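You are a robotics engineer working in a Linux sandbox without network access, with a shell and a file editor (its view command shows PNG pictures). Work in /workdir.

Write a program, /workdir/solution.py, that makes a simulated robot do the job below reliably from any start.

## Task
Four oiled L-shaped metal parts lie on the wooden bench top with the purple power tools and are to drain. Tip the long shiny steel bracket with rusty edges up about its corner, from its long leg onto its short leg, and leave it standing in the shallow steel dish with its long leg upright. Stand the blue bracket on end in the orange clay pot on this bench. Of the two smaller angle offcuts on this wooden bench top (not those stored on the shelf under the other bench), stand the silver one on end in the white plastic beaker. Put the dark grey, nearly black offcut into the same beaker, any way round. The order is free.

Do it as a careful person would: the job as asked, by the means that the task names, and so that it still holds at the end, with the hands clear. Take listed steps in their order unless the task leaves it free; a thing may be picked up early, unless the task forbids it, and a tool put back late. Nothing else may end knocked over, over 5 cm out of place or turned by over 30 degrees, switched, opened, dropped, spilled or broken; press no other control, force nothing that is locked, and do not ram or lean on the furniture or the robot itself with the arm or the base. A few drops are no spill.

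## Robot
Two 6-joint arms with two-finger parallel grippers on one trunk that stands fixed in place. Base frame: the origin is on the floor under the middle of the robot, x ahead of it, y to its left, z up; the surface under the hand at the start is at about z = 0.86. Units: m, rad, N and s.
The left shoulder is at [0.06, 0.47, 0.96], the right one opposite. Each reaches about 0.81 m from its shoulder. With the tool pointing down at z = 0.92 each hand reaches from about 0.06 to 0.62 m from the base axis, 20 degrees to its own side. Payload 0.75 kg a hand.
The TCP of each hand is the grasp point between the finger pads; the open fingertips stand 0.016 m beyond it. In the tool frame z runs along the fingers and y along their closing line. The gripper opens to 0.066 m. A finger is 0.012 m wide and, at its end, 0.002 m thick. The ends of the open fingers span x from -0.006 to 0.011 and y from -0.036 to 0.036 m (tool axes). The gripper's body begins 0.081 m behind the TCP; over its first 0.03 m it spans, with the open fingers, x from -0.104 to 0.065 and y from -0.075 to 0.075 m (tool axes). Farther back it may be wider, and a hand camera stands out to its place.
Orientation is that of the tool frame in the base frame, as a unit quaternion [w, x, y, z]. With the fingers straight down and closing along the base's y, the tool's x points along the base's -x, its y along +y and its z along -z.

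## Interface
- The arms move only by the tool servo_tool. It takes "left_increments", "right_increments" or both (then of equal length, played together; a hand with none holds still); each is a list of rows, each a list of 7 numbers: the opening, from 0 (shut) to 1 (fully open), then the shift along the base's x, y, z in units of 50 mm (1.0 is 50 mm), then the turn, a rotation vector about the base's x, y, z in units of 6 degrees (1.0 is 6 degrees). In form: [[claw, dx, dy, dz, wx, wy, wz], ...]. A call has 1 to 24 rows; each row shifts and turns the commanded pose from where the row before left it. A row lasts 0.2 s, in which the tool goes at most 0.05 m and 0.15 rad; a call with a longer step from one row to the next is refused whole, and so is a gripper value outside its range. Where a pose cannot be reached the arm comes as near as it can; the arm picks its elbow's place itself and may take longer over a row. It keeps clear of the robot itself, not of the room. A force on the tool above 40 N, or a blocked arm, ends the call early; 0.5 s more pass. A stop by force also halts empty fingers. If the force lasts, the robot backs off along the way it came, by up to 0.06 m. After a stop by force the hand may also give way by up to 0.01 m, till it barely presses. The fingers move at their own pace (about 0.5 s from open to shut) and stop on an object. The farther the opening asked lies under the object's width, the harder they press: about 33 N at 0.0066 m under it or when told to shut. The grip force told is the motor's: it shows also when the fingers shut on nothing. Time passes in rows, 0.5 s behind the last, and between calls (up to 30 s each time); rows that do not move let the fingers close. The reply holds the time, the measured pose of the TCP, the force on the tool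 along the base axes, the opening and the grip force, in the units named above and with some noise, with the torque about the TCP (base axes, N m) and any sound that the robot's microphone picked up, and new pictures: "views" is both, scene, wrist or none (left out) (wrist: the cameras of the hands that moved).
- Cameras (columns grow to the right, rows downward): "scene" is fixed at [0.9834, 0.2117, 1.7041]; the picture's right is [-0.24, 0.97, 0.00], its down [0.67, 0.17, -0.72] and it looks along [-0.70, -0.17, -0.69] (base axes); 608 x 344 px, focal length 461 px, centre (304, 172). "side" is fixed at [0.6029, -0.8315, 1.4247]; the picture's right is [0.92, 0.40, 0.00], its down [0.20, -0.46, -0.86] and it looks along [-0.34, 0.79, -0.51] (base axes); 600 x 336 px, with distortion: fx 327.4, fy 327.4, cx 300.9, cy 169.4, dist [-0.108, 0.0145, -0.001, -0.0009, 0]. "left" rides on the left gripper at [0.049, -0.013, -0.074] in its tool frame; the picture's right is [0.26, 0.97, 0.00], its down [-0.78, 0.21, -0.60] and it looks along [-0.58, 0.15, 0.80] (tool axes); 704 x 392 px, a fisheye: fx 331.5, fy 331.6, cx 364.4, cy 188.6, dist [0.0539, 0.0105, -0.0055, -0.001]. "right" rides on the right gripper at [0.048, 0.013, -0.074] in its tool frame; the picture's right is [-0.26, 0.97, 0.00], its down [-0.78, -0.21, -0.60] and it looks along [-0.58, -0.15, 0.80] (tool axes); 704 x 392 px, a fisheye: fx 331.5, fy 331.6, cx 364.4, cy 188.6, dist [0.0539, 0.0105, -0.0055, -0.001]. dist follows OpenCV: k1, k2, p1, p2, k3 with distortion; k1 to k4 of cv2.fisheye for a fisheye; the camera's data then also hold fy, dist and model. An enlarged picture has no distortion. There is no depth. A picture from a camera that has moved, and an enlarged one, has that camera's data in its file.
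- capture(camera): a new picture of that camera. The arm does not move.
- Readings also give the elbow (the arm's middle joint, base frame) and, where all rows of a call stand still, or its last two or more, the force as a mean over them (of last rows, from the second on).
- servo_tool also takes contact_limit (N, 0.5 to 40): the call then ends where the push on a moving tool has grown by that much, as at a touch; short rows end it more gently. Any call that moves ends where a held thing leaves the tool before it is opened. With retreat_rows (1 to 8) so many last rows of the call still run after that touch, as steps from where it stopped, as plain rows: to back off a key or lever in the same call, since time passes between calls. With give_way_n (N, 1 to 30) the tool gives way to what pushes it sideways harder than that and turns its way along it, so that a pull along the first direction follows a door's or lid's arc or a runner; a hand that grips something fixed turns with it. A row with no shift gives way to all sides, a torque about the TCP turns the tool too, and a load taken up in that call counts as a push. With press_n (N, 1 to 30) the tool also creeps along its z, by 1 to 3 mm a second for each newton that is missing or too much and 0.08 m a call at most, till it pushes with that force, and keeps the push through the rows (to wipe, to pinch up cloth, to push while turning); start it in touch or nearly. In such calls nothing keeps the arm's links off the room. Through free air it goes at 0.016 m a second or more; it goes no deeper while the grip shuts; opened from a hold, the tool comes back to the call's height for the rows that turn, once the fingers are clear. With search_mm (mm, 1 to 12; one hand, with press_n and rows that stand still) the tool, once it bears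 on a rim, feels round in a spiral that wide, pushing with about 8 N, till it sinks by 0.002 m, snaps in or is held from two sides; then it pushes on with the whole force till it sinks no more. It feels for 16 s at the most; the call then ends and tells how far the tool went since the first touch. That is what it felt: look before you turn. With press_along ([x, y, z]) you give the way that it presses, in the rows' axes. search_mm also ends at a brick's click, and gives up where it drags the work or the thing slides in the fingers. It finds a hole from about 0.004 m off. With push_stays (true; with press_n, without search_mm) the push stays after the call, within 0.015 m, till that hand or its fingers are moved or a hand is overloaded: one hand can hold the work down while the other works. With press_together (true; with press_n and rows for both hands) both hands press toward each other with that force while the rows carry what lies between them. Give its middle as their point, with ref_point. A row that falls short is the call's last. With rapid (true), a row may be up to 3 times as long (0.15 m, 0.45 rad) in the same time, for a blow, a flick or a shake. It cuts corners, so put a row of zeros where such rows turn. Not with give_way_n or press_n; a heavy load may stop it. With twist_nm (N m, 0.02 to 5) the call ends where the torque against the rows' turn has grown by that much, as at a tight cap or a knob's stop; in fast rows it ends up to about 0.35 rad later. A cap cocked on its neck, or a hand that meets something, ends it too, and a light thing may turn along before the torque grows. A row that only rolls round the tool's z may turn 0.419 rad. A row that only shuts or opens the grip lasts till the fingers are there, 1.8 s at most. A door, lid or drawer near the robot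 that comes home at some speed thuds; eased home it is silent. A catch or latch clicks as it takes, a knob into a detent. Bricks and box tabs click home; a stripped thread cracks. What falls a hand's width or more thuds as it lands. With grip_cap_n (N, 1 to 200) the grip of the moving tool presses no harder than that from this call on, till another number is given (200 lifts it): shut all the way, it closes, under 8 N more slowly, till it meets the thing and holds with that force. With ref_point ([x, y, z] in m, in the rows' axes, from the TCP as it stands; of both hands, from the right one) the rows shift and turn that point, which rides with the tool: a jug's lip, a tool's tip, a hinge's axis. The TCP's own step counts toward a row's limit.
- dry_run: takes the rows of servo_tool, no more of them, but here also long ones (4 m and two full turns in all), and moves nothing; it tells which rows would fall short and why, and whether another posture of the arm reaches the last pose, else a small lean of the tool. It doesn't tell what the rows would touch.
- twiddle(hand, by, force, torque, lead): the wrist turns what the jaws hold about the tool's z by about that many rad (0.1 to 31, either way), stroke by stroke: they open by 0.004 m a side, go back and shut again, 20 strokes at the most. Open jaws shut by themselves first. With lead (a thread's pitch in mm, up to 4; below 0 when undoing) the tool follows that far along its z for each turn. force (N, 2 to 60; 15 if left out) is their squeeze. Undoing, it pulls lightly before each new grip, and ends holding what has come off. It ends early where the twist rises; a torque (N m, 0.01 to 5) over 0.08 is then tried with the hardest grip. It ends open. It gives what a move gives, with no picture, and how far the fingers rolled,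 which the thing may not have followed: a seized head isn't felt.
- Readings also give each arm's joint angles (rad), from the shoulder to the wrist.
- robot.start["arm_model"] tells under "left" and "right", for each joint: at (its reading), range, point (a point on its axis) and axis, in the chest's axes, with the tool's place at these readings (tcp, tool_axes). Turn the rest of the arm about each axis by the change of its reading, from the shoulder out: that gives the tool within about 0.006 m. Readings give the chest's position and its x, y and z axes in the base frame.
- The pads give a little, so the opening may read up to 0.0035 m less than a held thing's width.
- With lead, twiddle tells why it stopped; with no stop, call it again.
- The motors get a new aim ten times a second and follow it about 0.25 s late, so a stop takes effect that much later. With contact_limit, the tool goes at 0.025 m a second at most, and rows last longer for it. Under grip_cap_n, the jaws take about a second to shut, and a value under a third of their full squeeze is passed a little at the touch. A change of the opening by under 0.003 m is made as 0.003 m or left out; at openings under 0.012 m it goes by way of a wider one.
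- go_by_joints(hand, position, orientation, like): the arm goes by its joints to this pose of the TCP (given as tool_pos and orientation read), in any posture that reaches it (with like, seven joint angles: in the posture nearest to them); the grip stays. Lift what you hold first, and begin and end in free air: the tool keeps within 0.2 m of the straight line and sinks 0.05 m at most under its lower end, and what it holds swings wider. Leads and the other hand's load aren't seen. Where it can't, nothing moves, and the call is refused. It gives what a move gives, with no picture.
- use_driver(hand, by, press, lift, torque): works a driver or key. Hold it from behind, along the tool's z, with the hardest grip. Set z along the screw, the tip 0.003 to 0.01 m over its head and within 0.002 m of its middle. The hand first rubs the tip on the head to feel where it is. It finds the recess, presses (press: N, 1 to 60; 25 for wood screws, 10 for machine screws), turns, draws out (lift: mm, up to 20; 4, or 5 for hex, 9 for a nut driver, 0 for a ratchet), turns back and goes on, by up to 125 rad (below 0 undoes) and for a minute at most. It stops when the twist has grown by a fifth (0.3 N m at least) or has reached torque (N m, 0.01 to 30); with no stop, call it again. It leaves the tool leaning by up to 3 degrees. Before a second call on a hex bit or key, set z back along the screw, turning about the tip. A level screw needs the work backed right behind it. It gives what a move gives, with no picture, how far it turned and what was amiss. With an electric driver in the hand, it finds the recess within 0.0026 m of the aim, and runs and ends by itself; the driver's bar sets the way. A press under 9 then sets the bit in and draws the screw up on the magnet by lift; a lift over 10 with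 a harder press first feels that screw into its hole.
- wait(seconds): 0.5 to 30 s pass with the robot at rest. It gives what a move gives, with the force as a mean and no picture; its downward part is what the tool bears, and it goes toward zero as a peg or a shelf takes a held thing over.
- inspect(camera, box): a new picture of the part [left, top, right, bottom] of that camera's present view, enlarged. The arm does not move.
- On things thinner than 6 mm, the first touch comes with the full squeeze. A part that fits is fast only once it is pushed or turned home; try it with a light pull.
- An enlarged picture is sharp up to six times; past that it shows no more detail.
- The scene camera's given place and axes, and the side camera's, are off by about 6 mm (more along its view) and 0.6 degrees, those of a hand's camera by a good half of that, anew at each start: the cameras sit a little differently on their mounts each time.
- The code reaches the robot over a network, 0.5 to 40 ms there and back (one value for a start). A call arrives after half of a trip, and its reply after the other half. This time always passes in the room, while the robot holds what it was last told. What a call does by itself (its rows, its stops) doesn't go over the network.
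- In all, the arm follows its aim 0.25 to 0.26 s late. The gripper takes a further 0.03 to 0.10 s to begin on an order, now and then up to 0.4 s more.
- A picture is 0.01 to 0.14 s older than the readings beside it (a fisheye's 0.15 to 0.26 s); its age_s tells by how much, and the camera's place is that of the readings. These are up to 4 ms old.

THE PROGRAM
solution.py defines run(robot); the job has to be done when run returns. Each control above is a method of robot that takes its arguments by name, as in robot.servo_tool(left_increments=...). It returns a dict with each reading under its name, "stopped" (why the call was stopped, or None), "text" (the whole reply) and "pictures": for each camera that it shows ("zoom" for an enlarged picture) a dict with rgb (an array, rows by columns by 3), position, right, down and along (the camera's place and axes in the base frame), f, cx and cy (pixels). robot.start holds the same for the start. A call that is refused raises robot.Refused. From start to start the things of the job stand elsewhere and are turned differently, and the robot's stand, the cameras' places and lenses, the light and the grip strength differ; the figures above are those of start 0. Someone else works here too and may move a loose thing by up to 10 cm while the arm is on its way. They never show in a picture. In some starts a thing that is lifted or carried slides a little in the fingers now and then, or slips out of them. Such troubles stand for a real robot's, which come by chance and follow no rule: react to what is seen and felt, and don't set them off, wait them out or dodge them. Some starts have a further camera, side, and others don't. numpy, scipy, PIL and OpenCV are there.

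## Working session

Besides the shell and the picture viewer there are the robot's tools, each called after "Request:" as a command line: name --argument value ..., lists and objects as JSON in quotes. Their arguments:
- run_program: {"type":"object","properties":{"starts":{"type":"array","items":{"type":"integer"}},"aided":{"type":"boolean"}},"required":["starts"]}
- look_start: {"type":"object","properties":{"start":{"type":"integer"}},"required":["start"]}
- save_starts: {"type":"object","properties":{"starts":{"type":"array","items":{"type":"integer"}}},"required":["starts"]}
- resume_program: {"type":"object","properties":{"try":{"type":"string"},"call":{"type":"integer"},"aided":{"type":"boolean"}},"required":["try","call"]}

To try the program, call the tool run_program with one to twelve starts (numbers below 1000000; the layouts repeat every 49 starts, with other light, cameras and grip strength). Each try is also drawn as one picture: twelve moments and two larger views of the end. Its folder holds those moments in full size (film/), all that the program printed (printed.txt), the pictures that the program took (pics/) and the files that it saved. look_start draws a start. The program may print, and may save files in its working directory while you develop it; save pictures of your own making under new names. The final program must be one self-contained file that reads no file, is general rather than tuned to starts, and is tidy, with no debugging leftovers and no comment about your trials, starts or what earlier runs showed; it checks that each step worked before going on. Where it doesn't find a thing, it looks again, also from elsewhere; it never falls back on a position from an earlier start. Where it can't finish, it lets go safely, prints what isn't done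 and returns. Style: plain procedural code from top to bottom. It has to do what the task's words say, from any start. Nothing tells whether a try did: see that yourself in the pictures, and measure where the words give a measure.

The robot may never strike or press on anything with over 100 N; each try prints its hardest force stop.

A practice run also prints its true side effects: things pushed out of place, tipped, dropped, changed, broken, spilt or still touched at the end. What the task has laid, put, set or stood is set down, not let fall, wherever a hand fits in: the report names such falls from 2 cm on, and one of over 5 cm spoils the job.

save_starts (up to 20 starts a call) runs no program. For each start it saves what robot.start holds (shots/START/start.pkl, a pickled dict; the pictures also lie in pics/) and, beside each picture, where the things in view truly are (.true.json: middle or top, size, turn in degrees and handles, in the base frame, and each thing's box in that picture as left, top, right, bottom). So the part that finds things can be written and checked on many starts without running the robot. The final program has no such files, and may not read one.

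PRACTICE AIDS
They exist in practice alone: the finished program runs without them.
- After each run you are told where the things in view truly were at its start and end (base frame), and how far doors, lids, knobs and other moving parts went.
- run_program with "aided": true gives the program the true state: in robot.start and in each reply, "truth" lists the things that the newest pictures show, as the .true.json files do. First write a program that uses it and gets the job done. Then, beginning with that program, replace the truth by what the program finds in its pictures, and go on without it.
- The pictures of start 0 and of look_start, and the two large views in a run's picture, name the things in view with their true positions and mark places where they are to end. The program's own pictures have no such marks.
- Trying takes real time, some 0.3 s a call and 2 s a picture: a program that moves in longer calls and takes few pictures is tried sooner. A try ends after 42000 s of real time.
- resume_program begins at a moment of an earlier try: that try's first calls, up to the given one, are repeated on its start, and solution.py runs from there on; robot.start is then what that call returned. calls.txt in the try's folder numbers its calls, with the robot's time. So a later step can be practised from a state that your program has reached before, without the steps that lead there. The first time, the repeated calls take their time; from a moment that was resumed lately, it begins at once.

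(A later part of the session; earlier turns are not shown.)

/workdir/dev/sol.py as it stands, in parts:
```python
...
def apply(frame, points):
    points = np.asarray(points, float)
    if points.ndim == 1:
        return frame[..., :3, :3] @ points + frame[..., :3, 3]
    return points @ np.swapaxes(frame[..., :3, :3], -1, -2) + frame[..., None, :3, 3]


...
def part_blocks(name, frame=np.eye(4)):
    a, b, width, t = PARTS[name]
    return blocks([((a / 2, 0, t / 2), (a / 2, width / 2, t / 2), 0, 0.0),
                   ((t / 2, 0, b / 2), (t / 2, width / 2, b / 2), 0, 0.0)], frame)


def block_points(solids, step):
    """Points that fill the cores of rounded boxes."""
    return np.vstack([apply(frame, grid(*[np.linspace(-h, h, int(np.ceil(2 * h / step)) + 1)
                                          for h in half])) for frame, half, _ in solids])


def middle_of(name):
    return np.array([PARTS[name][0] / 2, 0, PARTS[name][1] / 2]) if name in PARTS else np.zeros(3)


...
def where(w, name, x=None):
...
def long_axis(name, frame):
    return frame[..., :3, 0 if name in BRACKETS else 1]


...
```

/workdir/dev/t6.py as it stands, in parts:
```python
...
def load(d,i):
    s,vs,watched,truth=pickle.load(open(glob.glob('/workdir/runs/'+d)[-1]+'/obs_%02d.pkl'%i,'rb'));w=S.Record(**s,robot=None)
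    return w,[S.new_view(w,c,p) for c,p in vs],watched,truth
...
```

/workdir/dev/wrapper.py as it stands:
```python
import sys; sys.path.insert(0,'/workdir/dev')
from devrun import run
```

Request:
run_program --starts '[125,126,127,128,129,130,131,132,134,136]' --aided false

```text
start 125: the program ran to its end; ended at 422 s after 334 calls; force stops 0; side effects: none; picture: runs/018_start125/film.png
truly, at the start (base frame, m): gate bracket middle [0.39, -0.136, 0.885], turned -10.0 degrees; steel parts dish middle [0.373, -0.334, 0.876], turned 61.0 degrees; powder coated bracket middle [0.413, 0.093, 0.882], turned 121.0 degrees; clay pot middle [0.418, 0.272, 0.906], turned 169.0 degrees; angle offcut middle [0.252, 0.014, 0.875], turned -62.0 degrees; plastic beaker middle [0.255, 0.227, 0.93], turned 61.0 degrees; angle offcut middle [0.335, 0.05, 0.875], turned -90.0 degrees; heat gun trigger middle [0.55, -0.29, 0.992], slid to -0.0 (shut 0.0, open 0.007); driver drill chuck middle [0.515, -0.085, 1.036], turned to 0.0 degrees (shut 0.0, open 360.0); heat gun middle [0.555, -0.291, 0.99], turned -10.0 degrees; glue gun trigger middle [0.58, -0.65, 0.992], slid to -0.0 (shut 0.0, open 0.007); glue gun switch middle [0.62, -0.652, 1.077], turned to -25.0 degrees (shut -25.0, open 25.0); left batten screw middle [0.515, 0.14, 0.904], slid to 0.0 (shut 0.0, open 0.02); middle batten screw middle [0.515, 0.07, 0.904], slid to 0.0 (shut 0.0, open 0.02); spliced cable piece middle [0.55, -0.48, 0.864], turned -87.0 degrees; glue gun middle [0.61, -0.647, 0.987], turned 5.0 degrees
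truly, at the end (base frame, m): gate bracket middle [0.374, -0.337, 0.944], turned -6.0 degrees; steel parts dish middle [0.373, -0.334, 0.876], turned 61.0 degrees; powder coated bracket middle [0.418, 0.269, 0.938], turned 109.0 degrees; clay pot middle [0.417, 0.272, 0.906], turned 171.0 degrees; angle offcut middle [0.243, 0.212, 0.944], turned 154.0 degrees; plastic beaker middle [0.255, 0.227, 0.93], turned 61.0 degrees; angle offcut middle [0.273, 0.243, 0.944], turned -26.0 degrees; glue gun switch middle [0.62, -0.652, 1.077], turned to -25.0 degrees (shut -25.0, open 25.0); glue gun trigger middle [0.58, -0.65, 0.992], slid to -0.0 (shut 0.0, open 0.007); sponge middle [0.515, 0.48, 0.878]; glue gun middle [0.61, -0.647, 0.987], turned 5.0 degrees; spare trimmer guard middle [0.507, 0.67, 0.873], turned -90.0 degrees; heat gun trigger middle [0.55, -0.29, 0.992], slid to -0.0 (shut 0.0, open 0.007); heat gun middle [0.555, -0.291, 0.99], turned -10.0 degrees; spliced cable piece middle [0.55, -0.48, 0.864], turned -87.0 degrees; pack J release button middle [0.562, -0.652, 0.881], slid to -0.0 (shut 0.0, open 0.003)
truly, parts that move: heat gun trigger slides from 0 (shut) to 7 (open) mm: -0 at the start, -0 to -0 on the way, -0 at the end; driver drill chuck turns from 0 (shut) to 360 (open) degrees: 0 at the start, 0 to 0 on the way, 0 at the end; glue gun trigger slides from 0 (shut) to 7 (open) mm: -0 at the start, -0 to -0 on the way, -0 at the end; glue gun switch turns from -25 (shut) to 25 (open) degrees: -25 at the start, -25 to -25 on the way, -25 at the end; left batten screw slides from 0 (shut) to 20 (open) mm: 0 at the start, 0 to 0 on the way, 0 at the end; middle batten screw slides from 0 (shut) to 20 (open) mm: 0 at the start, 0 to 0 on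 the way, 0 at the end; right batten screw slides from 0 (shut) to 20 (open) mm: 20 at the start, 20 to 20 on the way, 20 at the end; driver drill trigger slides from 0 (shut) to 7 (open) mm: -0 at the start, -0 to -0 on the way, -0 at the end
Done: the steel bracket standing in the steel dish
Done: the blue bracket standing in the clay pot
Done: the silver offcut standing in the beaker
Done: the dark offcut standing in the beaker

start 126: the program ran to its end; ended at 414 s after 344 calls; force stops 0; side effects: none; picture: runs/018_start126/film.png
truly, at the start (base frame, m): gate bracket middle [0.556, -0.022, 0.885], turned -28.0 degrees; steel parts dish middle [0.556, -0.346, 0.876], turned -177.0 degrees; powder coated bracket middle [0.587, 0.128, 0.882], turned 110.0 degrees; clay pot middle [0.581, 0.35, 0.906], turned -116.0 degrees; angle offcut middle [0.397, 0.015, 0.875], turned -120.0 degrees; plastic beaker middle [0.423, 0.364, 0.93], turned 83.0 degrees; angle offcut middle [0.41, 0.156, 0.875], turned 179.0 degrees
truly, at the end (base frame, m): gate bracket middle [0.557, -0.344, 0.944], turned -86.0 degrees; steel parts dish middle [0.556, -0.346, 0.876], turned -177.0 degrees; powder coated bracket middle [0.582, 0.35, 0.931], turned 160.0 degrees; clay pot middle [0.581, 0.35, 0.906], turned -116.0 degrees; angle offcut middle [0.438, 0.376, 0.944], turned 128.0 degrees; plastic beaker middle [0.423, 0.364, 0.93], turned 83.0 degrees; angle offcut middle [0.425, 0.344, 0.944], turned -52.0 degrees
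truly, parts that move: driver drill chuck turns from 0 (shut) to 360 (open) degrees: 0 at the start, 0 to 0 on the way, 0 at the end; heat gun trigger slides from 0 (shut) to 7 (open) mm: -0 at the start, -0 to -0 on the way, -0 at the end; pack H release button slides from 0 (shut) to 3 (open) mm: -0 at the start, -0 to -0 on the way, -0 at the end; driver drill trigger slides from 0 (shut) to 7 (open) mm: -0 at the start, -0 to -0 on the way, -0 at the end; bits drawer slides from 0 (shut) to 350 (open) mm: 0 at the start, 0 to 0 on the way, 0 at the end; middle batten screw slides from 0 (shut) to 20 (open) mm: 0 at the start, 0 to 0 on the way, 0 at the end; right batten screw slides from 0 (shut) to 20 (open) mm: 20 at the start, 20 to 20 on the way, 20 at the end; driver drill direction slider slides from 0 (shut) to 6 (open) mm: 0 at the start, 0 to 0 on the way, 0 at the end
Setback: the arm didn't follow
Done: the steel bracket standing in the steel dish
Done: the blue bracket standing in the clay pot
Done: the silver offcut standing in the beaker
Done: the dark offcut standing in the beaker

start 127: the program ran to its end; ended at 454 s after 374 calls; force stops 0; side effects: none; picture: runs/018_start127/film.png
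truly, at the start (base frame, m): gate bracket middle [0.287, -0.254, 0.885], turned 89.0 degrees; steel parts dish middle [0.431, -0.257, 0.876], turned -68.0 degrees; powder coated bracket middle [0.426, 0.092, 0.882], turned 114.0 degrees; clay pot middle [0.417, 0.285, 0.906], turned 178.0 degrees; angle offcut middle [0.259, 0.03, 0.875], turned -88.0 degrees; plastic beaker middle [0.282, 0.222, 0.93], turned 179.0 degrees; angle offcut middle [0.335, 0.05, 0.875], turned -90.0 degrees; driver drill chuck middle [0.515, -0.085, 1.036], turned to 0.0 degrees (shut 0.0, open 360.0); left batten screw middle [0.515, 0.14, 0.904], slid to 0.0 (shut 0.0, open 0.02); heat gun trigger middle [0.55, -0.29, 0.992], slid to -0.0 (shut 0.0, open 0.007); middle batten screw middle [0.515, 0.07, 0.904], slid to 0.0 (shut 0.0, open 0.02); driver drill trigger middle [0.61, -0.12, 0.994], slid to -0.0 (shut 0.0, open 0.007); heat gun middle [0.555, -0.291, 0.99], turned -10.0 degrees; driver drill middle [0.612, -0.121, 0.987], turned -20.0 degrees; right batten screw middle [0.515, 0.0, 0.884], slid to 0.02 (shut 0.0, open 0.02); pack H release button middle [0.532, -0.287, 0.881], slid to -0.0 (shut 0.0, open 0.003)
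truly, at the end (base frame, m): gate bracket middle [0.433, -0.259, 0.944], turned 5.0 degrees; steel parts dish middle [0.431, -0.257, 0.876], turned -68.0 degrees; powder coated bracket middle [0.415, 0.283, 0.936], turned 58.0 degrees; clay pot middle [0.417, 0.285, 0.906], turned 178.0 degrees; angle offcut middle [0.283, 0.197, 0.944], turned 179.0 degrees; plastic beaker middle [0.282, 0.222, 0.93], turned 179.0 degrees; angle offcut middle [0.303, 0.217, 0.944], turned 179.0 degrees; glue gun trigger middle [0.58, -0.65, 0.992], slid to -0.0 (shut 0.0, open 0.007); glue gun switch middle [0.62, -0.652, 1.077], turned to -25.0 degrees (shut -25.0, open 25.0); glue gun middle [0.61, -0.647, 0.987], turned 5.0 degrees; sponge middle [0.515, 0.48, 0.878]; spare trimmer guard middle [0.507, 0.67, 0.873], turned -90.0 degrees; heat gun trigger middle [0.55, -0.29, 0.992], slid to -0.0 (shut 0.0, open 0.007); spliced cable piece middle [0.55, -0.48, 0.864], turned -87.0 degrees; heat gun middle [0.555, -0.291, 0.99], turned -10.0 degrees; pack J release button middle [0.562, -0.652, 0.881], slid to -0.0 (shut 0.0, open 0.003)
truly, parts that move: driver drill chuck turns from 0 (shut) to 360 (open) degrees: 0 at the start, 0 to 0 on the way, 0 at the end; left batten screw slides from 0 (shut) to 20 (open) mm: 0 at the start, 0 to 0 on the way, 0 at the end; heat gun trigger slides from 0 (shut) to 7 (open) mm: -0 at the start, -0 to -0 on the way, -0 at the end; middle batten screw slides from 0 (shut) to 20 (open) mm: 0 at the start, 0 to 0 on the way, 0 at the end; driver drill trigger slides from 0 (shut) to 7 (open) mm: -0 at the start, -0 to -0 on the way, -0 at the end; right batten screw slides from 0 (shut) to 20 (open) mm: 20 at the start, 20 to 20 on the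 way, 20 at the end; pack H release button slides from 0 (shut) to 3 (open) mm: -0 at the start, -0 to -0 on the way, -0 at the end; bits drawer slides from 0 (shut) to 350 (open) mm: 0 at the start, 0 to 0 on the way, 0 at the end
Done: the steel bracket standing in the steel dish
Done: the blue bracket standing in the clay pot
Done: the silver offcut standing in the beaker
Done: the dark offcut standing in the beaker

start 128: the program ran to its end; ended at 421 s after 353 calls; force stops 0; side effects: none; picture: runs/018_start128/film.png
truly, at the start (base frame, m): gate bracket middle [0.563, -0.199, 0.885], turned -161.0 degrees; steel parts dish middle [0.455, -0.35, 0.876], turned -152.0 degrees; powder coated bracket middle [0.571, 0.045, 0.882], turned -5.0 degrees; clay pot middle [0.579, 0.255, 0.906], turned 90.0 degrees; angle offcut middle [0.389, -0.09, 0.875], turned -63.0 degrees; plastic beaker middle [0.422, 0.279, 0.93], turned 73.0 degrees; angle offcut middle [0.539, -0.06, 0.875], turned -10.0 degrees
truly, at the end (base frame, m): gate bracket middle [0.454, -0.35, 0.944], turned 103.0 degrees; steel parts dish middle [0.455, -0.35, 0.876], turned -152.0 degrees; powder coated bracket middle [0.578, 0.255, 0.941], turned 45.0 degrees; clay pot middle [0.579, 0.255, 0.906], turned 90.0 degrees; angle offcut middle [0.44, 0.293, 0.944], turned 148.0 degrees; plastic beaker middle [0.422, 0.279, 0.93], turned 73.0 degrees; angle offcut middle [0.422, 0.256, 0.944], turned 148.0 degrees
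truly, parts that move: driver drill chuck turns from 0 (shut) to 360 (open) degrees: 0 at the start, 0 to 0 on the way, 0 at the end; driver drill trigger slides from 0 (shut) to 7 (open) mm: -0 at the start, -0 to -0 on the way, -0 at the end; middle batten screw slides from 0 (shut) to 20 (open) mm: 0 at the start, 0 to 0 on the way, 0 at the end; driver drill direction slider slides from 0 (shut) to 6 (open) mm: 0 at the start, 0 to 0 on the way, 0 at the end; pack H release button slides from 0 (shut) to 3 (open) mm: -0 at the start, -0 to -0 on the way, -0 at the end; bits drawer slides from 0 (shut) to 350 (open) mm: 0 at the start, 0 to 0 on the way, 0 at the end; pack G release button slides from 0 (shut) to 3 (open) mm: -0 at the start, -0 to -0 on the way, -0 at the end; right batten screw slides from 0 (shut) to 20 (open) mm: 20 at the start, 20 to 20 on the way, 20 at the end
Setback: the steel bracket isn't where it was
Done: the steel bracket standing in the steel dish
Done: the blue bracket standing in the clay pot
Done: the silver offcut standing in the beaker
Done: the dark offcut standing in the beaker

start 129: the program ran to its end; ended at 496 s after 389 calls; force stops 0; side effects: none; picture: runs/018_start129/film.png
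truly, at the start (base frame, m): gate bracket middle [0.469, -0.148, 0.885], turned -166.0 degrees; steel parts dish middle [0.515, -0.398, 0.876], turned -32.0 degrees; powder coated bracket middle [0.526, 0.028, 0.882], turned 45.0 degrees; clay pot middle [0.535, 0.23, 0.906], turned -90.0 degrees; angle offcut middle [0.317, 0.068, 0.875], turned 93.0 degrees; plastic beaker middle [0.391, 0.242, 0.93], turned 65.0 degrees; angle offcut middle [0.381, 0.025, 0.875], turned -89.0 degrees; driver drill chuck middle [0.615, -0.086, 1.036], turned to 0.0 degrees (shut 0.0, open 360.0)
truly, at the end (base frame, m): gate bracket middle [0.516, -0.4, 0.944], turned 138.0 degrees; steel parts dish middle [0.515, -0.398, 0.876], turned -32.0 degrees; powder coated bracket middle [0.535, 0.23, 0.939], turned -97.0 degrees; clay pot middle [0.535, 0.23, 0.906], turned -90.0 degrees; angle offcut middle [0.393, 0.217, 0.944], turned -170.0 degrees; plastic beaker middle [0.392, 0.242, 0.93], turned 65.0 degrees; angle offcut middle [0.409, 0.254, 0.944], turned -170.0 degrees
truly, parts that move: driver drill chuck turns from 0 (shut) to 360 (open) degrees: 0 at the start, 0 to 0 on the way, 0 at the end; left batten screw slides from 0 (shut) to 20 (open) mm: 0 at the start, 0 to 0 on the way, 0 at the end; middle batten screw slides from 0 (shut) to 20 (open) mm: 0 at the start, 0 to 0 on the way, 0 at the end; heat gun trigger slides from 0 (shut) to 7 (open) mm: -0 at the start, -0 to -0 on the way, -0 at the end; bits drawer slides from 0 (shut) to 350 (open) mm: 0 at the start, 0 to 0 on the way, 0 at the end; pack H release button slides from 0 (shut) to 3 (open) mm: -0 at the start, -0 to -0 on the way, -0 at the end; pack G release button slides from 0 (shut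) to 3 (open) mm: -0 at the start, -0 to -0 on the way, -0 at the end; right batten screw slides from 0 (shut) to 20 (open) mm: 20 at the start, 20 to 20 on the way, 20 at the end
Setback: stopped in row 6 (right hand): the held thing left the tool; the commanded pose is now the measured one
Done: the steel bracket standing in the steel dish
Done: the blue bracket standing in the clay pot
Done: the silver offcut standing in the beaker
Done: the dark offcut standing in the beaker

start 130: the program ran to its end; ended at 315 s after 256 calls; force stops 0; side effects: none; picture: runs/018_start130/film.png
truly, at the start (base frame, m): gate bracket middle [0.528, -0.114, 0.885], turned -178.0 degrees; steel parts dish middle [0.508, -0.375, 0.876], turned -132.0 degrees; powder coated bracket middle [0.555, 0.217, 0.882], turned 79.0 degrees; clay pot middle [0.575, 0.385, 0.906], turned 90.0 degrees; angle offcut middle [0.401, 0.109, 0.875], turned -110.0 degrees; plastic beaker middle [0.406, 0.355, 0.93], turned 3.0 degrees; angle offcut middle [0.485, 0.1, 0.875], turned -90.0 degrees
truly, at the end (base frame, m): gate bracket middle [0.51, -0.373, 0.944], turned 155.0 degrees; steel parts dish middle [0.508, -0.375, 0.876], turned -132.0 degrees; powder coated bracket middle [0.575, 0.382, 0.938], turned 115.0 degrees; clay pot middle [0.574, 0.385, 0.906], turned 91.0 degrees; angle offcut middle [0.422, 0.339, 0.944], turned -144.0 degrees; plastic beaker middle [0.406, 0.355, 0.93], turned 3.0 degrees; angle offcut middle [0.424, 0.366, 0.944], turned -144.0 degrees
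truly, parts that move: driver drill chuck turns from 0 (shut) to 360 (open) degrees: 0 at the start, 0 to 0 on the way, 0 at the end; heat gun trigger slides from 0 (shut) to 7 (open) mm: -0 at the start, -0 to -0 on the way, -0 at the end; driver drill trigger slides from 0 (shut) to 7 (open) mm: -0 at the start, -0 to -0 on the way, -0 at the end; bits drawer slides from 0 (shut) to 350 (open) mm: 0 at the start, 0 to 0 on the way, 0 at the end; right batten screw slides from 0 (shut) to 20 (open) mm: 20 at the start, 20 to 20 on the way, 20 at the end; pack H release button slides from 0 (shut) to 3 (open) mm: -0 at the start, -0 to -0 on the way, -0 at the end; driver drill direction slider slides from 0 (shut) to 6 (open) mm: 0 at the start, 0 to 0 on the way, 0 at the end; left batten screw slides from 0 (shut) to 20 (open) mm: 0 at the start, 0 to 0 on the way, 0 at the end
Done: the steel bracket standing in the steel dish
Done: the blue bracket standing in the clay pot
Done: the silver offcut standing in the beaker
Done: the dark offcut standing in the beaker

start 131: the program ran to its end; ended at 424 s after 371 calls; force stops 0; side effects: none; picture: runs/018_start131/film.png
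truly, at the start (base frame, m): gate bracket middle [0.525, -0.151, 0.885], turned 134.0 degrees; steel parts dish middle [0.612, -0.336, 0.876], turned -91.0 degrees; powder coated bracket middle [0.637, 0.218, 0.882], turned 63.0 degrees; clay pot middle [0.641, 0.402, 0.906], turned 119.0 degrees; angle offcut middle [0.465, 0.09, 0.875], turned -96.0 degrees; plastic beaker middle [0.457, 0.372, 0.93], turned 42.0 degrees; angle offcut middle [0.517, 0.19, 0.875], turned 89.0 degrees
truly, at the end (base frame, m): gate bracket middle [0.612, -0.335, 0.944], turned 122.0 degrees; steel parts dish middle [0.612, -0.336, 0.876], turned -91.0 degrees; powder coated bracket middle [0.642, 0.402, 0.941], turned 177.0 degrees; clay pot middle [0.641, 0.402, 0.906], turned 120.0 degrees; angle offcut middle [0.474, 0.382, 0.944], turned 126.0 degrees; plastic beaker middle [0.457, 0.372, 0.93], turned 42.0 degrees; angle offcut middle [0.458, 0.346, 0.944], turned 126.0 degrees
truly, parts that move: driver drill chuck turns from 0 (shut) to 360 (open) degrees: 0 at the start, 0 to 0 on the way, 0 at the end; heat gun trigger slides from 0 (shut) to 7 (open) mm: -0 at the start, -0 to -0 on the way, -0 at the end; pack H release button slides from 0 (shut) to 3 (open) mm: -0 at the start, -0 to -0 on the way, -0 at the end; middle batten screw slides from 0 (shut) to 20 (open) mm: 0 at the start, 0 to 0 on the way, 0 at the end; right batten screw slides from 0 (shut) to 20 (open) mm: 20 at the start, 20 to 20 on the way, 20 at the end; left batten screw slides from 0 (shut) to 20 (open) mm: 0 at the start, 0 to 0 on the way, 0 at the end; trimmer spares drawer slides from 0 (shut) to 350 (open) mm: 0 at the start, 0 to 0 on the way, 0 at the end; pack B release button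 slides from 0 (shut) to 3 (open) mm: -0 at the start, -0 to -0 on the way, -0 at the end
Done: the steel bracket standing in the steel dish
Done: the blue bracket standing in the clay pot
Done: the silver offcut standing in the beaker
Done: the dark offcut standing in the beaker

start 132: the program ran to its end; ended at 484 s after 406 calls; force stops 0; side effects: none; picture: runs/018_start132/film.png
truly, at the start (base frame, m): gate bracket middle [0.266, -0.163, 0.885], turned 170.0 degrees; steel parts dish middle [0.377, -0.326, 0.876], turned 37.0 degrees; powder coated bracket middle [0.424, 0.093, 0.882], turned -86.0 degrees; clay pot middle [0.431, 0.218, 0.906], turned 177.0 degrees; angle offcut middle [0.228, 0.052, 0.875], turned -80.0 degrees; plastic beaker middle [0.255, 0.225, 0.93], turned -92.0 degrees; angle offcut middle [0.334, 0.067, 0.875], turned -96.0 degrees; heat gun middle [0.555, -0.291, 0.99], turned -10.0 degrees; driver drill chuck middle [0.515, -0.085, 1.036], turned to 0.0 degrees (shut 0.0, open 360.0); glue gun trigger middle [0.58, -0.65, 0.992], slid to -0.0 (shut 0.0, open 0.007); glue gun switch middle [0.62, -0.652, 1.077], turned to -25.0 degrees (shut -25.0, open 25.0); left batten screw middle [0.515, 0.14, 0.904], slid to 0.0 (shut 0.0, open 0.02); middle batten screw middle [0.515, 0.07, 0.904], slid to 0.0 (shut 0.0, open 0.02); spliced cable piece middle [0.55, -0.48, 0.864], turned -87.0 degrees; glue gun middle [0.61, -0.647, 0.987], turned 5.0 degrees; pack H release button middle [0.532, -0.287, 0.881], slid to -0.0 (shut 0.0, open 0.003)
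truly, at the end (base frame, m): gate bracket middle [0.377, -0.326, 0.944], turned 128.0 degrees; steel parts dish middle [0.377, -0.326, 0.876], turned 37.0 degrees; powder coated bracket middle [0.432, 0.219, 0.941], turned -116.0 degrees; clay pot middle [0.431, 0.218, 0.906], turned 177.0 degrees; angle offcut middle [0.254, 0.247, 0.944], turned 55.0 degrees; plastic beaker middle [0.255, 0.225, 0.93], turned -92.0 degrees; angle offcut middle [0.259, 0.204, 0.944], turned -125.0 degrees; glue gun switch middle [0.62, -0.652, 1.077], turned to -25.0 degrees (shut -25.0, open 25.0); glue gun trigger middle [0.58, -0.65, 0.992], slid to -0.0 (shut 0.0, open 0.007); glue gun middle [0.61, -0.647, 0.987], turned 5.0 degrees; sponge middle [0.515, 0.48, 0.878]; spare trimmer guard middle [0.507, 0.67, 0.873], turned -90.0 degrees; spliced cable piece middle [0.55, -0.48, 0.864], turned -87.0 degrees; pack J release button middle [0.562, -0.652, 0.881], slid to -0.0 (shut 0.0, open 0.003); heat gun middle [0.555, -0.291, 0.99], turned -10.0 degrees; spliced cable piece middle [0.59, -0.48, 0.864], turned -87.0 degrees
truly, parts that move: driver drill chuck turns from 0 (shut) to 360 (open) degrees: 0 at the start, 0 to 0 on the way, 0 at the end; glue gun trigger slides from 0 (shut) to 7 (open) mm: -0 at the start, -0 to -0 on the way, -0 at the end; glue gun switch turns from -25 (shut) to 25 (open) degrees: -25 at the start, -25 to -25 on the way, -25 at the end; left batten screw slides from 0 (shut) to 20 (open) mm: 0 at the start, 0 to 0 on the way, 0 at the end; middle batten screw slides from 0 (shut) to 20 (open) mm: 0 at the start, 0 to 0 on the way, 0 at the end; pack H release button slides from 0 (shut) to 3 (open) mm: -0 at the start, -0 to -0 on the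 way, -0 at the end; driver drill trigger slides from 0 (shut) to 7 (open) mm: -0 at the start, -0 to -0 on the way, -0 at the end; driver drill direction slider slides from 0 (shut) to 6 (open) mm: 0 at the start, 0 to 0 on the way, 0 at the end
Done: the steel bracket standing in the steel dish
Done: the blue bracket standing in the clay pot
Done: the silver offcut standing in the beaker
Done: the dark offcut standing in the beaker

start 134: the program ran to its end; ended at 467 s after 365 calls; force stops 0; side effects: none; picture: runs/018_start134/film.png
truly, at the start (base frame, m): gate bracket middle [0.367, -0.239, 0.885], turned -96.0 degrees; steel parts dish middle [0.489, -0.357, 0.876], turned 4.0 degrees; powder coated bracket middle [0.536, 0.064, 0.882], turned 83.0 degrees; clay pot middle [0.537, 0.268, 0.906], turned 77.0 degrees; angle offcut middle [0.366, 0.001, 0.875], turned -75.0 degrees; plastic beaker middle [0.358, 0.183, 0.93], turned -93.0 degrees; angle offcut middle [0.459, 0.045, 0.875], turned -92.0 degrees; driver drill chuck middle [0.615, -0.086, 1.036], turned to 0.0 degrees (shut 0.0, open 360.0); sponge middle [0.615, 0.48, 0.878]
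truly, at the end (base frame, m): gate bracket middle [0.49, -0.357, 0.944], turned -98.0 degrees; steel parts dish middle [0.489, -0.357, 0.876], turned 4.0 degrees; powder coated bracket middle [0.538, 0.266, 0.939], turned 124.0 degrees; clay pot middle [0.537, 0.268, 0.906], turned 78.0 degrees; angle offcut middle [0.374, 0.193, 0.944], turned 57.0 degrees; plastic beaker middle [0.358, 0.183, 0.93], turned -93.0 degrees; angle offcut middle [0.356, 0.157, 0.944], turned 57.0 degrees; glue gun trigger middle [0.68, -0.65, 0.992], slid to -0.0 (shut 0.0, open 0.007); sponge middle [0.615, 0.48, 0.878]
truly, parts that move: driver drill chuck turns from 0 (shut) to 360 (open) degrees: 0 at the start, 0 to 0 on the way, 0 at the end; heat gun trigger slides from 0 (shut) to 7 (open) mm: -0 at the start, -0 to -0 on the way, -0 at the end; middle batten screw slides from 0 (shut) to 20 (open) mm: 0 at the start, 0 to 0 on the way, 0 at the end; driver drill trigger slides from 0 (shut) to 7 (open) mm: -0 at the start, -0 to -0 on the way, -0 at the end; bits drawer slides from 0 (shut) to 350 (open) mm: 0 at the start, 0 to 0 on the way, 0 at the end; pack H release button slides from 0 (shut) to 3 (open) mm: -0 at the start, -0 to -0 on the way, -0 at the end; pack G release button slides from 0 (shut) to 3 (open) mm: -0 at the start, -0 to -0 on the way, -0 at the end; right batten screw slides from 0 (shut) to 20 (open) mm: 20 at the start, 20 to 20 on the way, 20 at the end
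Setback: stopped in row 9 (right hand): the held thing left the tool; the commanded pose is now the measured one
Setback: stopped in row 6 (right hand): the held thing left the tool; the commanded pose is now the measured one
Done: the steel bracket standing in the steel dish
Done: the blue bracket standing in the clay pot
Done: the silver offcut standing in the beaker
Done: the dark offcut standing in the beaker

start 136: the program ran to its end; ended at 540 s after 439 calls; force stops 0; side effects: none; picture: runs/018_start136/film.png
truly, at the start (base frame, m): gate bracket middle [0.44, -0.157, 0.885], turned 155.0 degrees; steel parts dish middle [0.374, -0.369, 0.876], turned 60.0 degrees; powder coated bracket middle [0.473, -0.035, 0.882], turned 140.0 degrees; clay pot middle [0.487, 0.203, 0.906], turned -98.0 degrees; angle offcut middle [0.277, -0.023, 0.875], turned -106.0 degrees; plastic beaker middle [0.327, 0.2, 0.93], turned -28.0 degrees; angle offcut middle [0.415, 0.079, 0.875], turned 4.0 degrees; driver drill chuck middle [0.565, -0.136, 1.036], turned to 0.0 degrees (shut 0.0, open 360.0); left batten screw middle [0.565, 0.09, 0.904], slid to 0.0 (shut 0.0, open 0.02); middle batten screw middle [0.565, 0.02, 0.904], slid to 0.0 (shut 0.0, open 0.02); heat gun trigger middle [0.6, -0.34, 0.992], slid to -0.0 (shut 0.0, open 0.007)
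truly, at the end (base frame, m): gate bracket middle [0.376, -0.367, 0.944], turned 139.0 degrees; steel parts dish middle [0.374, -0.369, 0.876], turned 60.0 degrees; powder coated bracket middle [0.484, 0.204, 0.928], turned 90.0 degrees; clay pot middle [0.484, 0.212, 0.906], turned -93.0 degrees; angle offcut middle [0.332, 0.204, 0.944], turned 88.0 degrees; plastic beaker middle [0.327, 0.2, 0.93], turned -28.0 degrees; angle offcut middle [0.328, 0.179, 0.944], turned 88.0 degrees; spare trimmer guard middle [0.558, 0.62, 0.873], turned -90.0 degrees; glue gun trigger middle [0.63, -0.7, 0.992], slid to -0.0 (shut 0.0, open 0.007); sponge middle [0.565, 0.43, 0.878]; glue gun switch middle [0.67, -0.702, 1.077], turned to -25.0 degrees (shut -25.0, open 25.0); heat gun middle [0.605, -0.341, 0.99], turned -10.0 degrees; glue gun middle [0.66, -0.698, 0.987], turned 5.0 degrees; spliced cable piece middle [0.6, -0.53, 0.864], turned -87.0 degrees
truly, parts that move: driver drill chuck turns from 0 (shut) to 360 (open) degrees: 0 at the start, 0 to 0 on the way, 0 at the end; left batten screw slides from 0 (shut) to 20 (open) mm: 0 at the start, 0 to 0 on the way, 0 at the end; middle batten screw slides from 0 (shut) to 20 (open) mm: 0 at the start, 0 to 0 on the way, 0 at the end; heat gun trigger slides from 0 (shut) to 7 (open) mm: -0 at the start, -0 to -0 on the way, -0 at the end; bits drawer slides from 0 (shut) to 350 (open) mm: 0 at the start, 0 to 0 on the way, 0 at the end; driver drill trigger slides from 0 (shut) to 7 (open) mm: -0 at the start, -0 to -0 on the way, -0 at the end; right batten screw slides from 0 (shut) to 20 (open) mm: 20 at the start, 20 to 20 on the way, 20 at the end; pack H release button slides from 0 (shut) to 3 (open) mm: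 -0 at the start, -0 to -0 on the way, -0 at the end
Setback: stopped in row 3 (left hand): the held thing left the tool; the commanded pose is now the measured one
Done: the steel bracket standing in the steel dish
Done: the blue bracket standing in the clay pot
Done: the silver offcut standing in the beaker
Done: the dark offcut standing in the beaker
```

View /workdir/runs/018_start136/film.png

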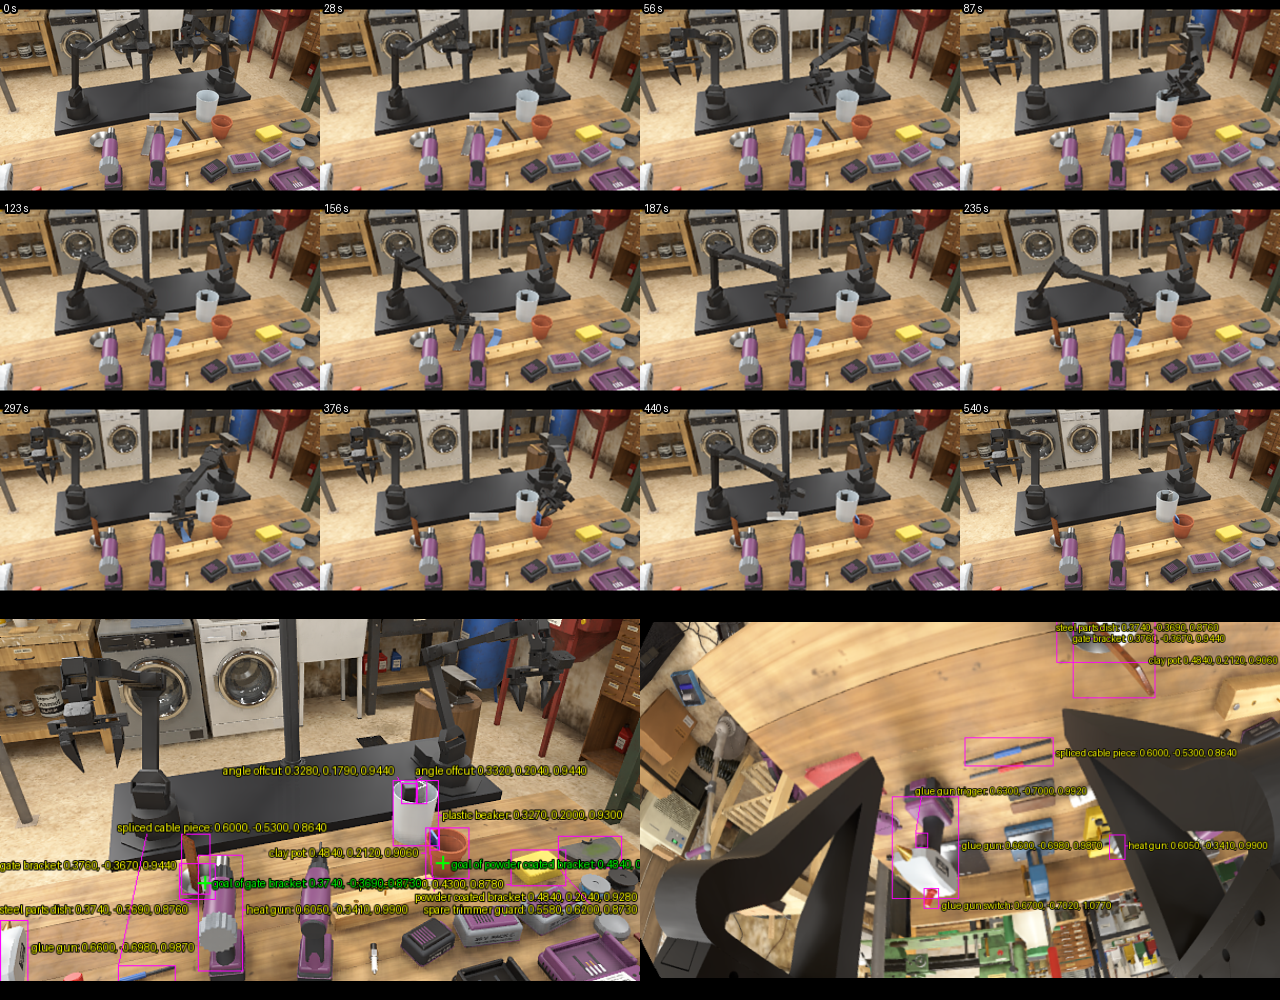

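```bash
cd /workdir; ls runs/018_start136 runs/018_start136/film; cp solution.py dev/sol_018.py; head -5 runs/018_start126/calls.txt | cut -c1-300
```

```text
runs/018_start136:
calls.txt
film
film.png
pics
printed.txt
solution.py

runs/018_start136/film:
00_0s.png
01_28s.png
02_56s.png
03_87s.png
04_123s.png
05_156s.png
06_187s.png
07_235s.png
08_297s.png
09_376s.png
10_440s.png
11_540s.png
1 11.3 s servo_tool
2 16.6 s servo_tool
3 18.0 s servo_tool
4 22.1 s servo_tool
5 22.2 s inspect
```

```bash
cd /workdir; export OMP_NUM_THREADS=1 OPENBLAS_NUM_THREADS=1; cat > dev/q31.py <<'EOF'
import sys,pickle,numpy as np,glob
sys.path.insert(0,'/workdir/dev')
import sol as S,t6
for run in sorted(sum([glob.glob('/workdir/runs/'+p+'*') for p in sys.argv[1:]],[])):
    fs=sorted(glob.glob(run+'/obs_*.pkl'),key=lambda f:int(f.split('_')[-1][:-4]))
    if not fs: continue
    i=int(fs[-1].split('_')[-1][:-4])
    w,V,wa,_=t6.load(run.split('/')[-1],i)
    tt=None
    for f in fs[::-1]:
        acc=pickle.load(open(f,'rb'))[3]
        b=[t for t in acc if t['name']=='powder coated bracket']
        if b: tt=b[-1];break
    if 'blue' not in w.things: continue
    F=S.inv(S.where(w,'pot'))@S.where(w,'blue')
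    ax=S.long_axis('blue',F)
    P=S.apply(F,S.block_points(S.part_blocks('blue'),1))
    print(run.split('/')[-1],'held' if w.things['blue'].hand else '','lean %.0f'%np.degrees(np.arccos(abs(ax[2]))),'low %.0f'%(P[:,2].min()*1000),'mid',np.round(S.apply(F,S.middle_of('blue'))*1000),'true',tt and (tt['centre'][2],tt['tilt']))
EOF
python dev/q31.py 015 016 017; ls runs/018_start136/pics | tail -5
```

```text
015_start50  lean 3 low 15 mid [ 0. -2. 72.] true (0.931, 87)
015_start68  lean 1 low 26 mid [-1. -0. 81.] true (0.94, 89)
015_start74  lean 9 low 11 mid [-7.  3. 70.] true (0.929, 82)
015_start84  lean 1 low 21 mid [-0.  0. 76.] true (0.929, 82)
016_start100  lean 0 low 26 mid [ 0. -0. 81.] true (0.94, 90)
016_start102  lean 2 low 26 mid [ 1. -1. 82.] true (0.941, 88)
016_start103  lean 2 low 26 mid [ 1. -1. 82.] true (0.941, 88)
016_start106  lean 10 low 11 mid [ 1. -8. 69.] true (0.928, 80)
016_start107  lean 1 low 26 mid [ 0.  1. 81.] true (0.941, 89)
016_start108  lean 3 low 21 mid [ 1.  1. 77.] true (0.936, 87)
016_start109  lean 3 low 22 mid [ 0. -2. 79.] true (0.938, 88)
016_start110  lean 1 low 17 mid [ 0.  1. 72.] true (0.931, 89)
017_start111  lean 2 low 26 mid [ 0. -1. 82.] true (0.941, 89)
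017_start112  lean 1 low 26 mid [ 1.  0. 81.] true (0.94, 89)
017_start113  lean 3 low 26 mid [ 0.  2. 82.] true (0.941, 87)
017_start114  lean 10 low 11 mid [-6.  5. 70.] true (0.929, 81)
017_start115  lean 0 low 24 mid [ 0.  0. 79.] true (0.938, 89)
017_start116  lean 1 low 27 mid [-0.  0. 82.] true (0.941, 89)
017_start118  lean 1 low 27 mid [ 0.  0. 82.] true (0.941, 90)
017_start119  lean 3 low 21 mid [ 1. -2. 77.] true (0.937, 87)
017_start120  lean 1 low 26 mid [ 1. -0. 82.] true (0.941, 89)
017_start121  lean 1 low 27 mid [ 1.  0. 82.] true (0.941, 89)
017_start122  lean 1 low 22 mid [ 1. -2. 77.] true (0.937, 88)
017_start124  lean 2 low 26 mid [ 1. -1. 82.] true (0.941, 88)
476_zoom.png
477_zoom.json
477_zoom.png
478_left.json
478_left.png
```

```bash
cd /workdir; ls start0 start0/pics shots/0 shots/0/pics; grep -o -i '.\{60\}goal.\{200\}' -r shots/0/pics/*.json start0/pics/*.json | head; python - <<'EOF'
import json,glob
for f in glob.glob('/workdir/shots/0/pics/*scene*.true.json'):
    d=json.load(open(f))
    for t in (d if isinstance(d,list) else d.get('things',d)):
        if any(k in t['name'] for k in ('bracket','pot','beaker','dish','offcut')): print(t)
EOF
python - <<'EOF'
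from PIL import Image
im=Image.open('/workdir/start0/pics/000_scene.png');print(im.size)
im=im.resize((im.width*2,im.height*2),Image.LANCZOS);im.save('/tmp/a.png')
EOF
```

```text
shots/0:
pics
start.pkl

shots/0/pics:
000_left.json
000_left.png
000_left.true.json
000_right.json
000_right.png
000_right.true.json
000_scene.json
000_scene.png
000_scene.true.json
000_side.json
000_side.png
000_side.true.json

start0:
pics

start0/pics:
000_left.json
000_left.png
000_right.json
000_right.png
000_scene.json
000_scene.png
000_side.json
000_side.png
{'name': 'gate bracket', 'centre': [0.346, -0.38, 0.885], 'size': [0.16, 0.04, 0.05], 'yaw': 78.0, 'tilt': 0, 'foot_top_z': [0.86, 0.91], 'box': [103, 191, 165, 224]}
{'name': 'steel parts dish', 'centre': [0.459, -0.357, 0.876], 'size': [0.11, 0.107, 0.031], 'yaw': -86.0, 'tilt': 0, 'foot_top_z': [0.86, 0.891], 'box': [89, 219, 140, 260]}
{'name': 'powder coated bracket', 'centre': [0.464, -0.126, 0.882], 'size': [0.11, 0.04, 0.045], 'yaw': -109.0, 'tilt': 0, 'foot_top_z': [0.86, 0.905], 'box': [184, 238, 239, 285]}
{'name': 'clay pot', 'centre': [0.488, 0.111, 0.906], 'size': [0.102, 0.102, 0.093], 'yaw': 108.0, 'tilt': 0, 'foot_top_z': [0.86, 0.953], 'box': [292, 252, 345, 314]}
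{'name': 'angle offcut', 'centre': [0.268, -0.074, 0.875], 'size': [0.16, 0.03, 0.03], 'yaw': -91.0, 'tilt': 0, 'foot_top_z': [0.86, 0.89], 'box': [231, 188, 296, 216]}
{'name': 'plastic beaker', 'centre': [0.338, 0.101, 0.93], 'size': [0.116, 0.113, 0.14], 'yaw': 102.0, 'tilt': 0, 'foot_top_z': [0.86, 1.0], 'box': [301, 179, 358, 258]}
{'name': 'angle offcut', 'centre': [0.384, -0.136, 0.875], 'size': [0.16, 0.03, 0.03], 'yaw': -99.0, 'tilt': 0, 'foot_top_z': [0.86, 0.89], 'box': [189, 215, 256, 253]}
(608, 344)
```

View /tmp/a.png

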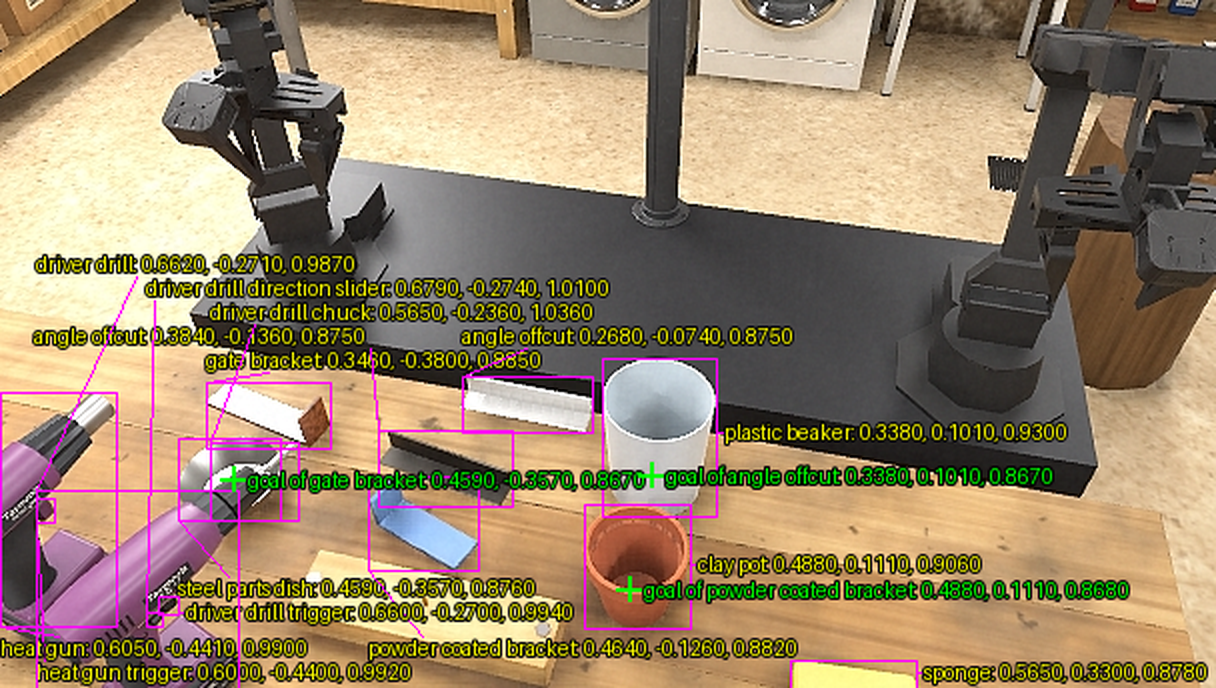

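```bash
cd /workdir; cp dev/wrapper.py solution.py; cat dev/opt.json; du -sh runs; df -h . | tail -1
```

```text
{"mode": "full", "wrap": ["travel", "settle", "touch_down", "next_plan", "pick", "tip_up", "stand_in_cup", "lay_down", "let_go", "get_clear", "survey", "seek", "check_cup", "set_down_here"], "from": ["013_start3", 4], "do": "take_up(w,best_pick(w,'right','steel',where(w,'steel'),{}))", "noside": 3}8.0G	runs
/dev/vda        252G  9.7G   72G  12% /
```

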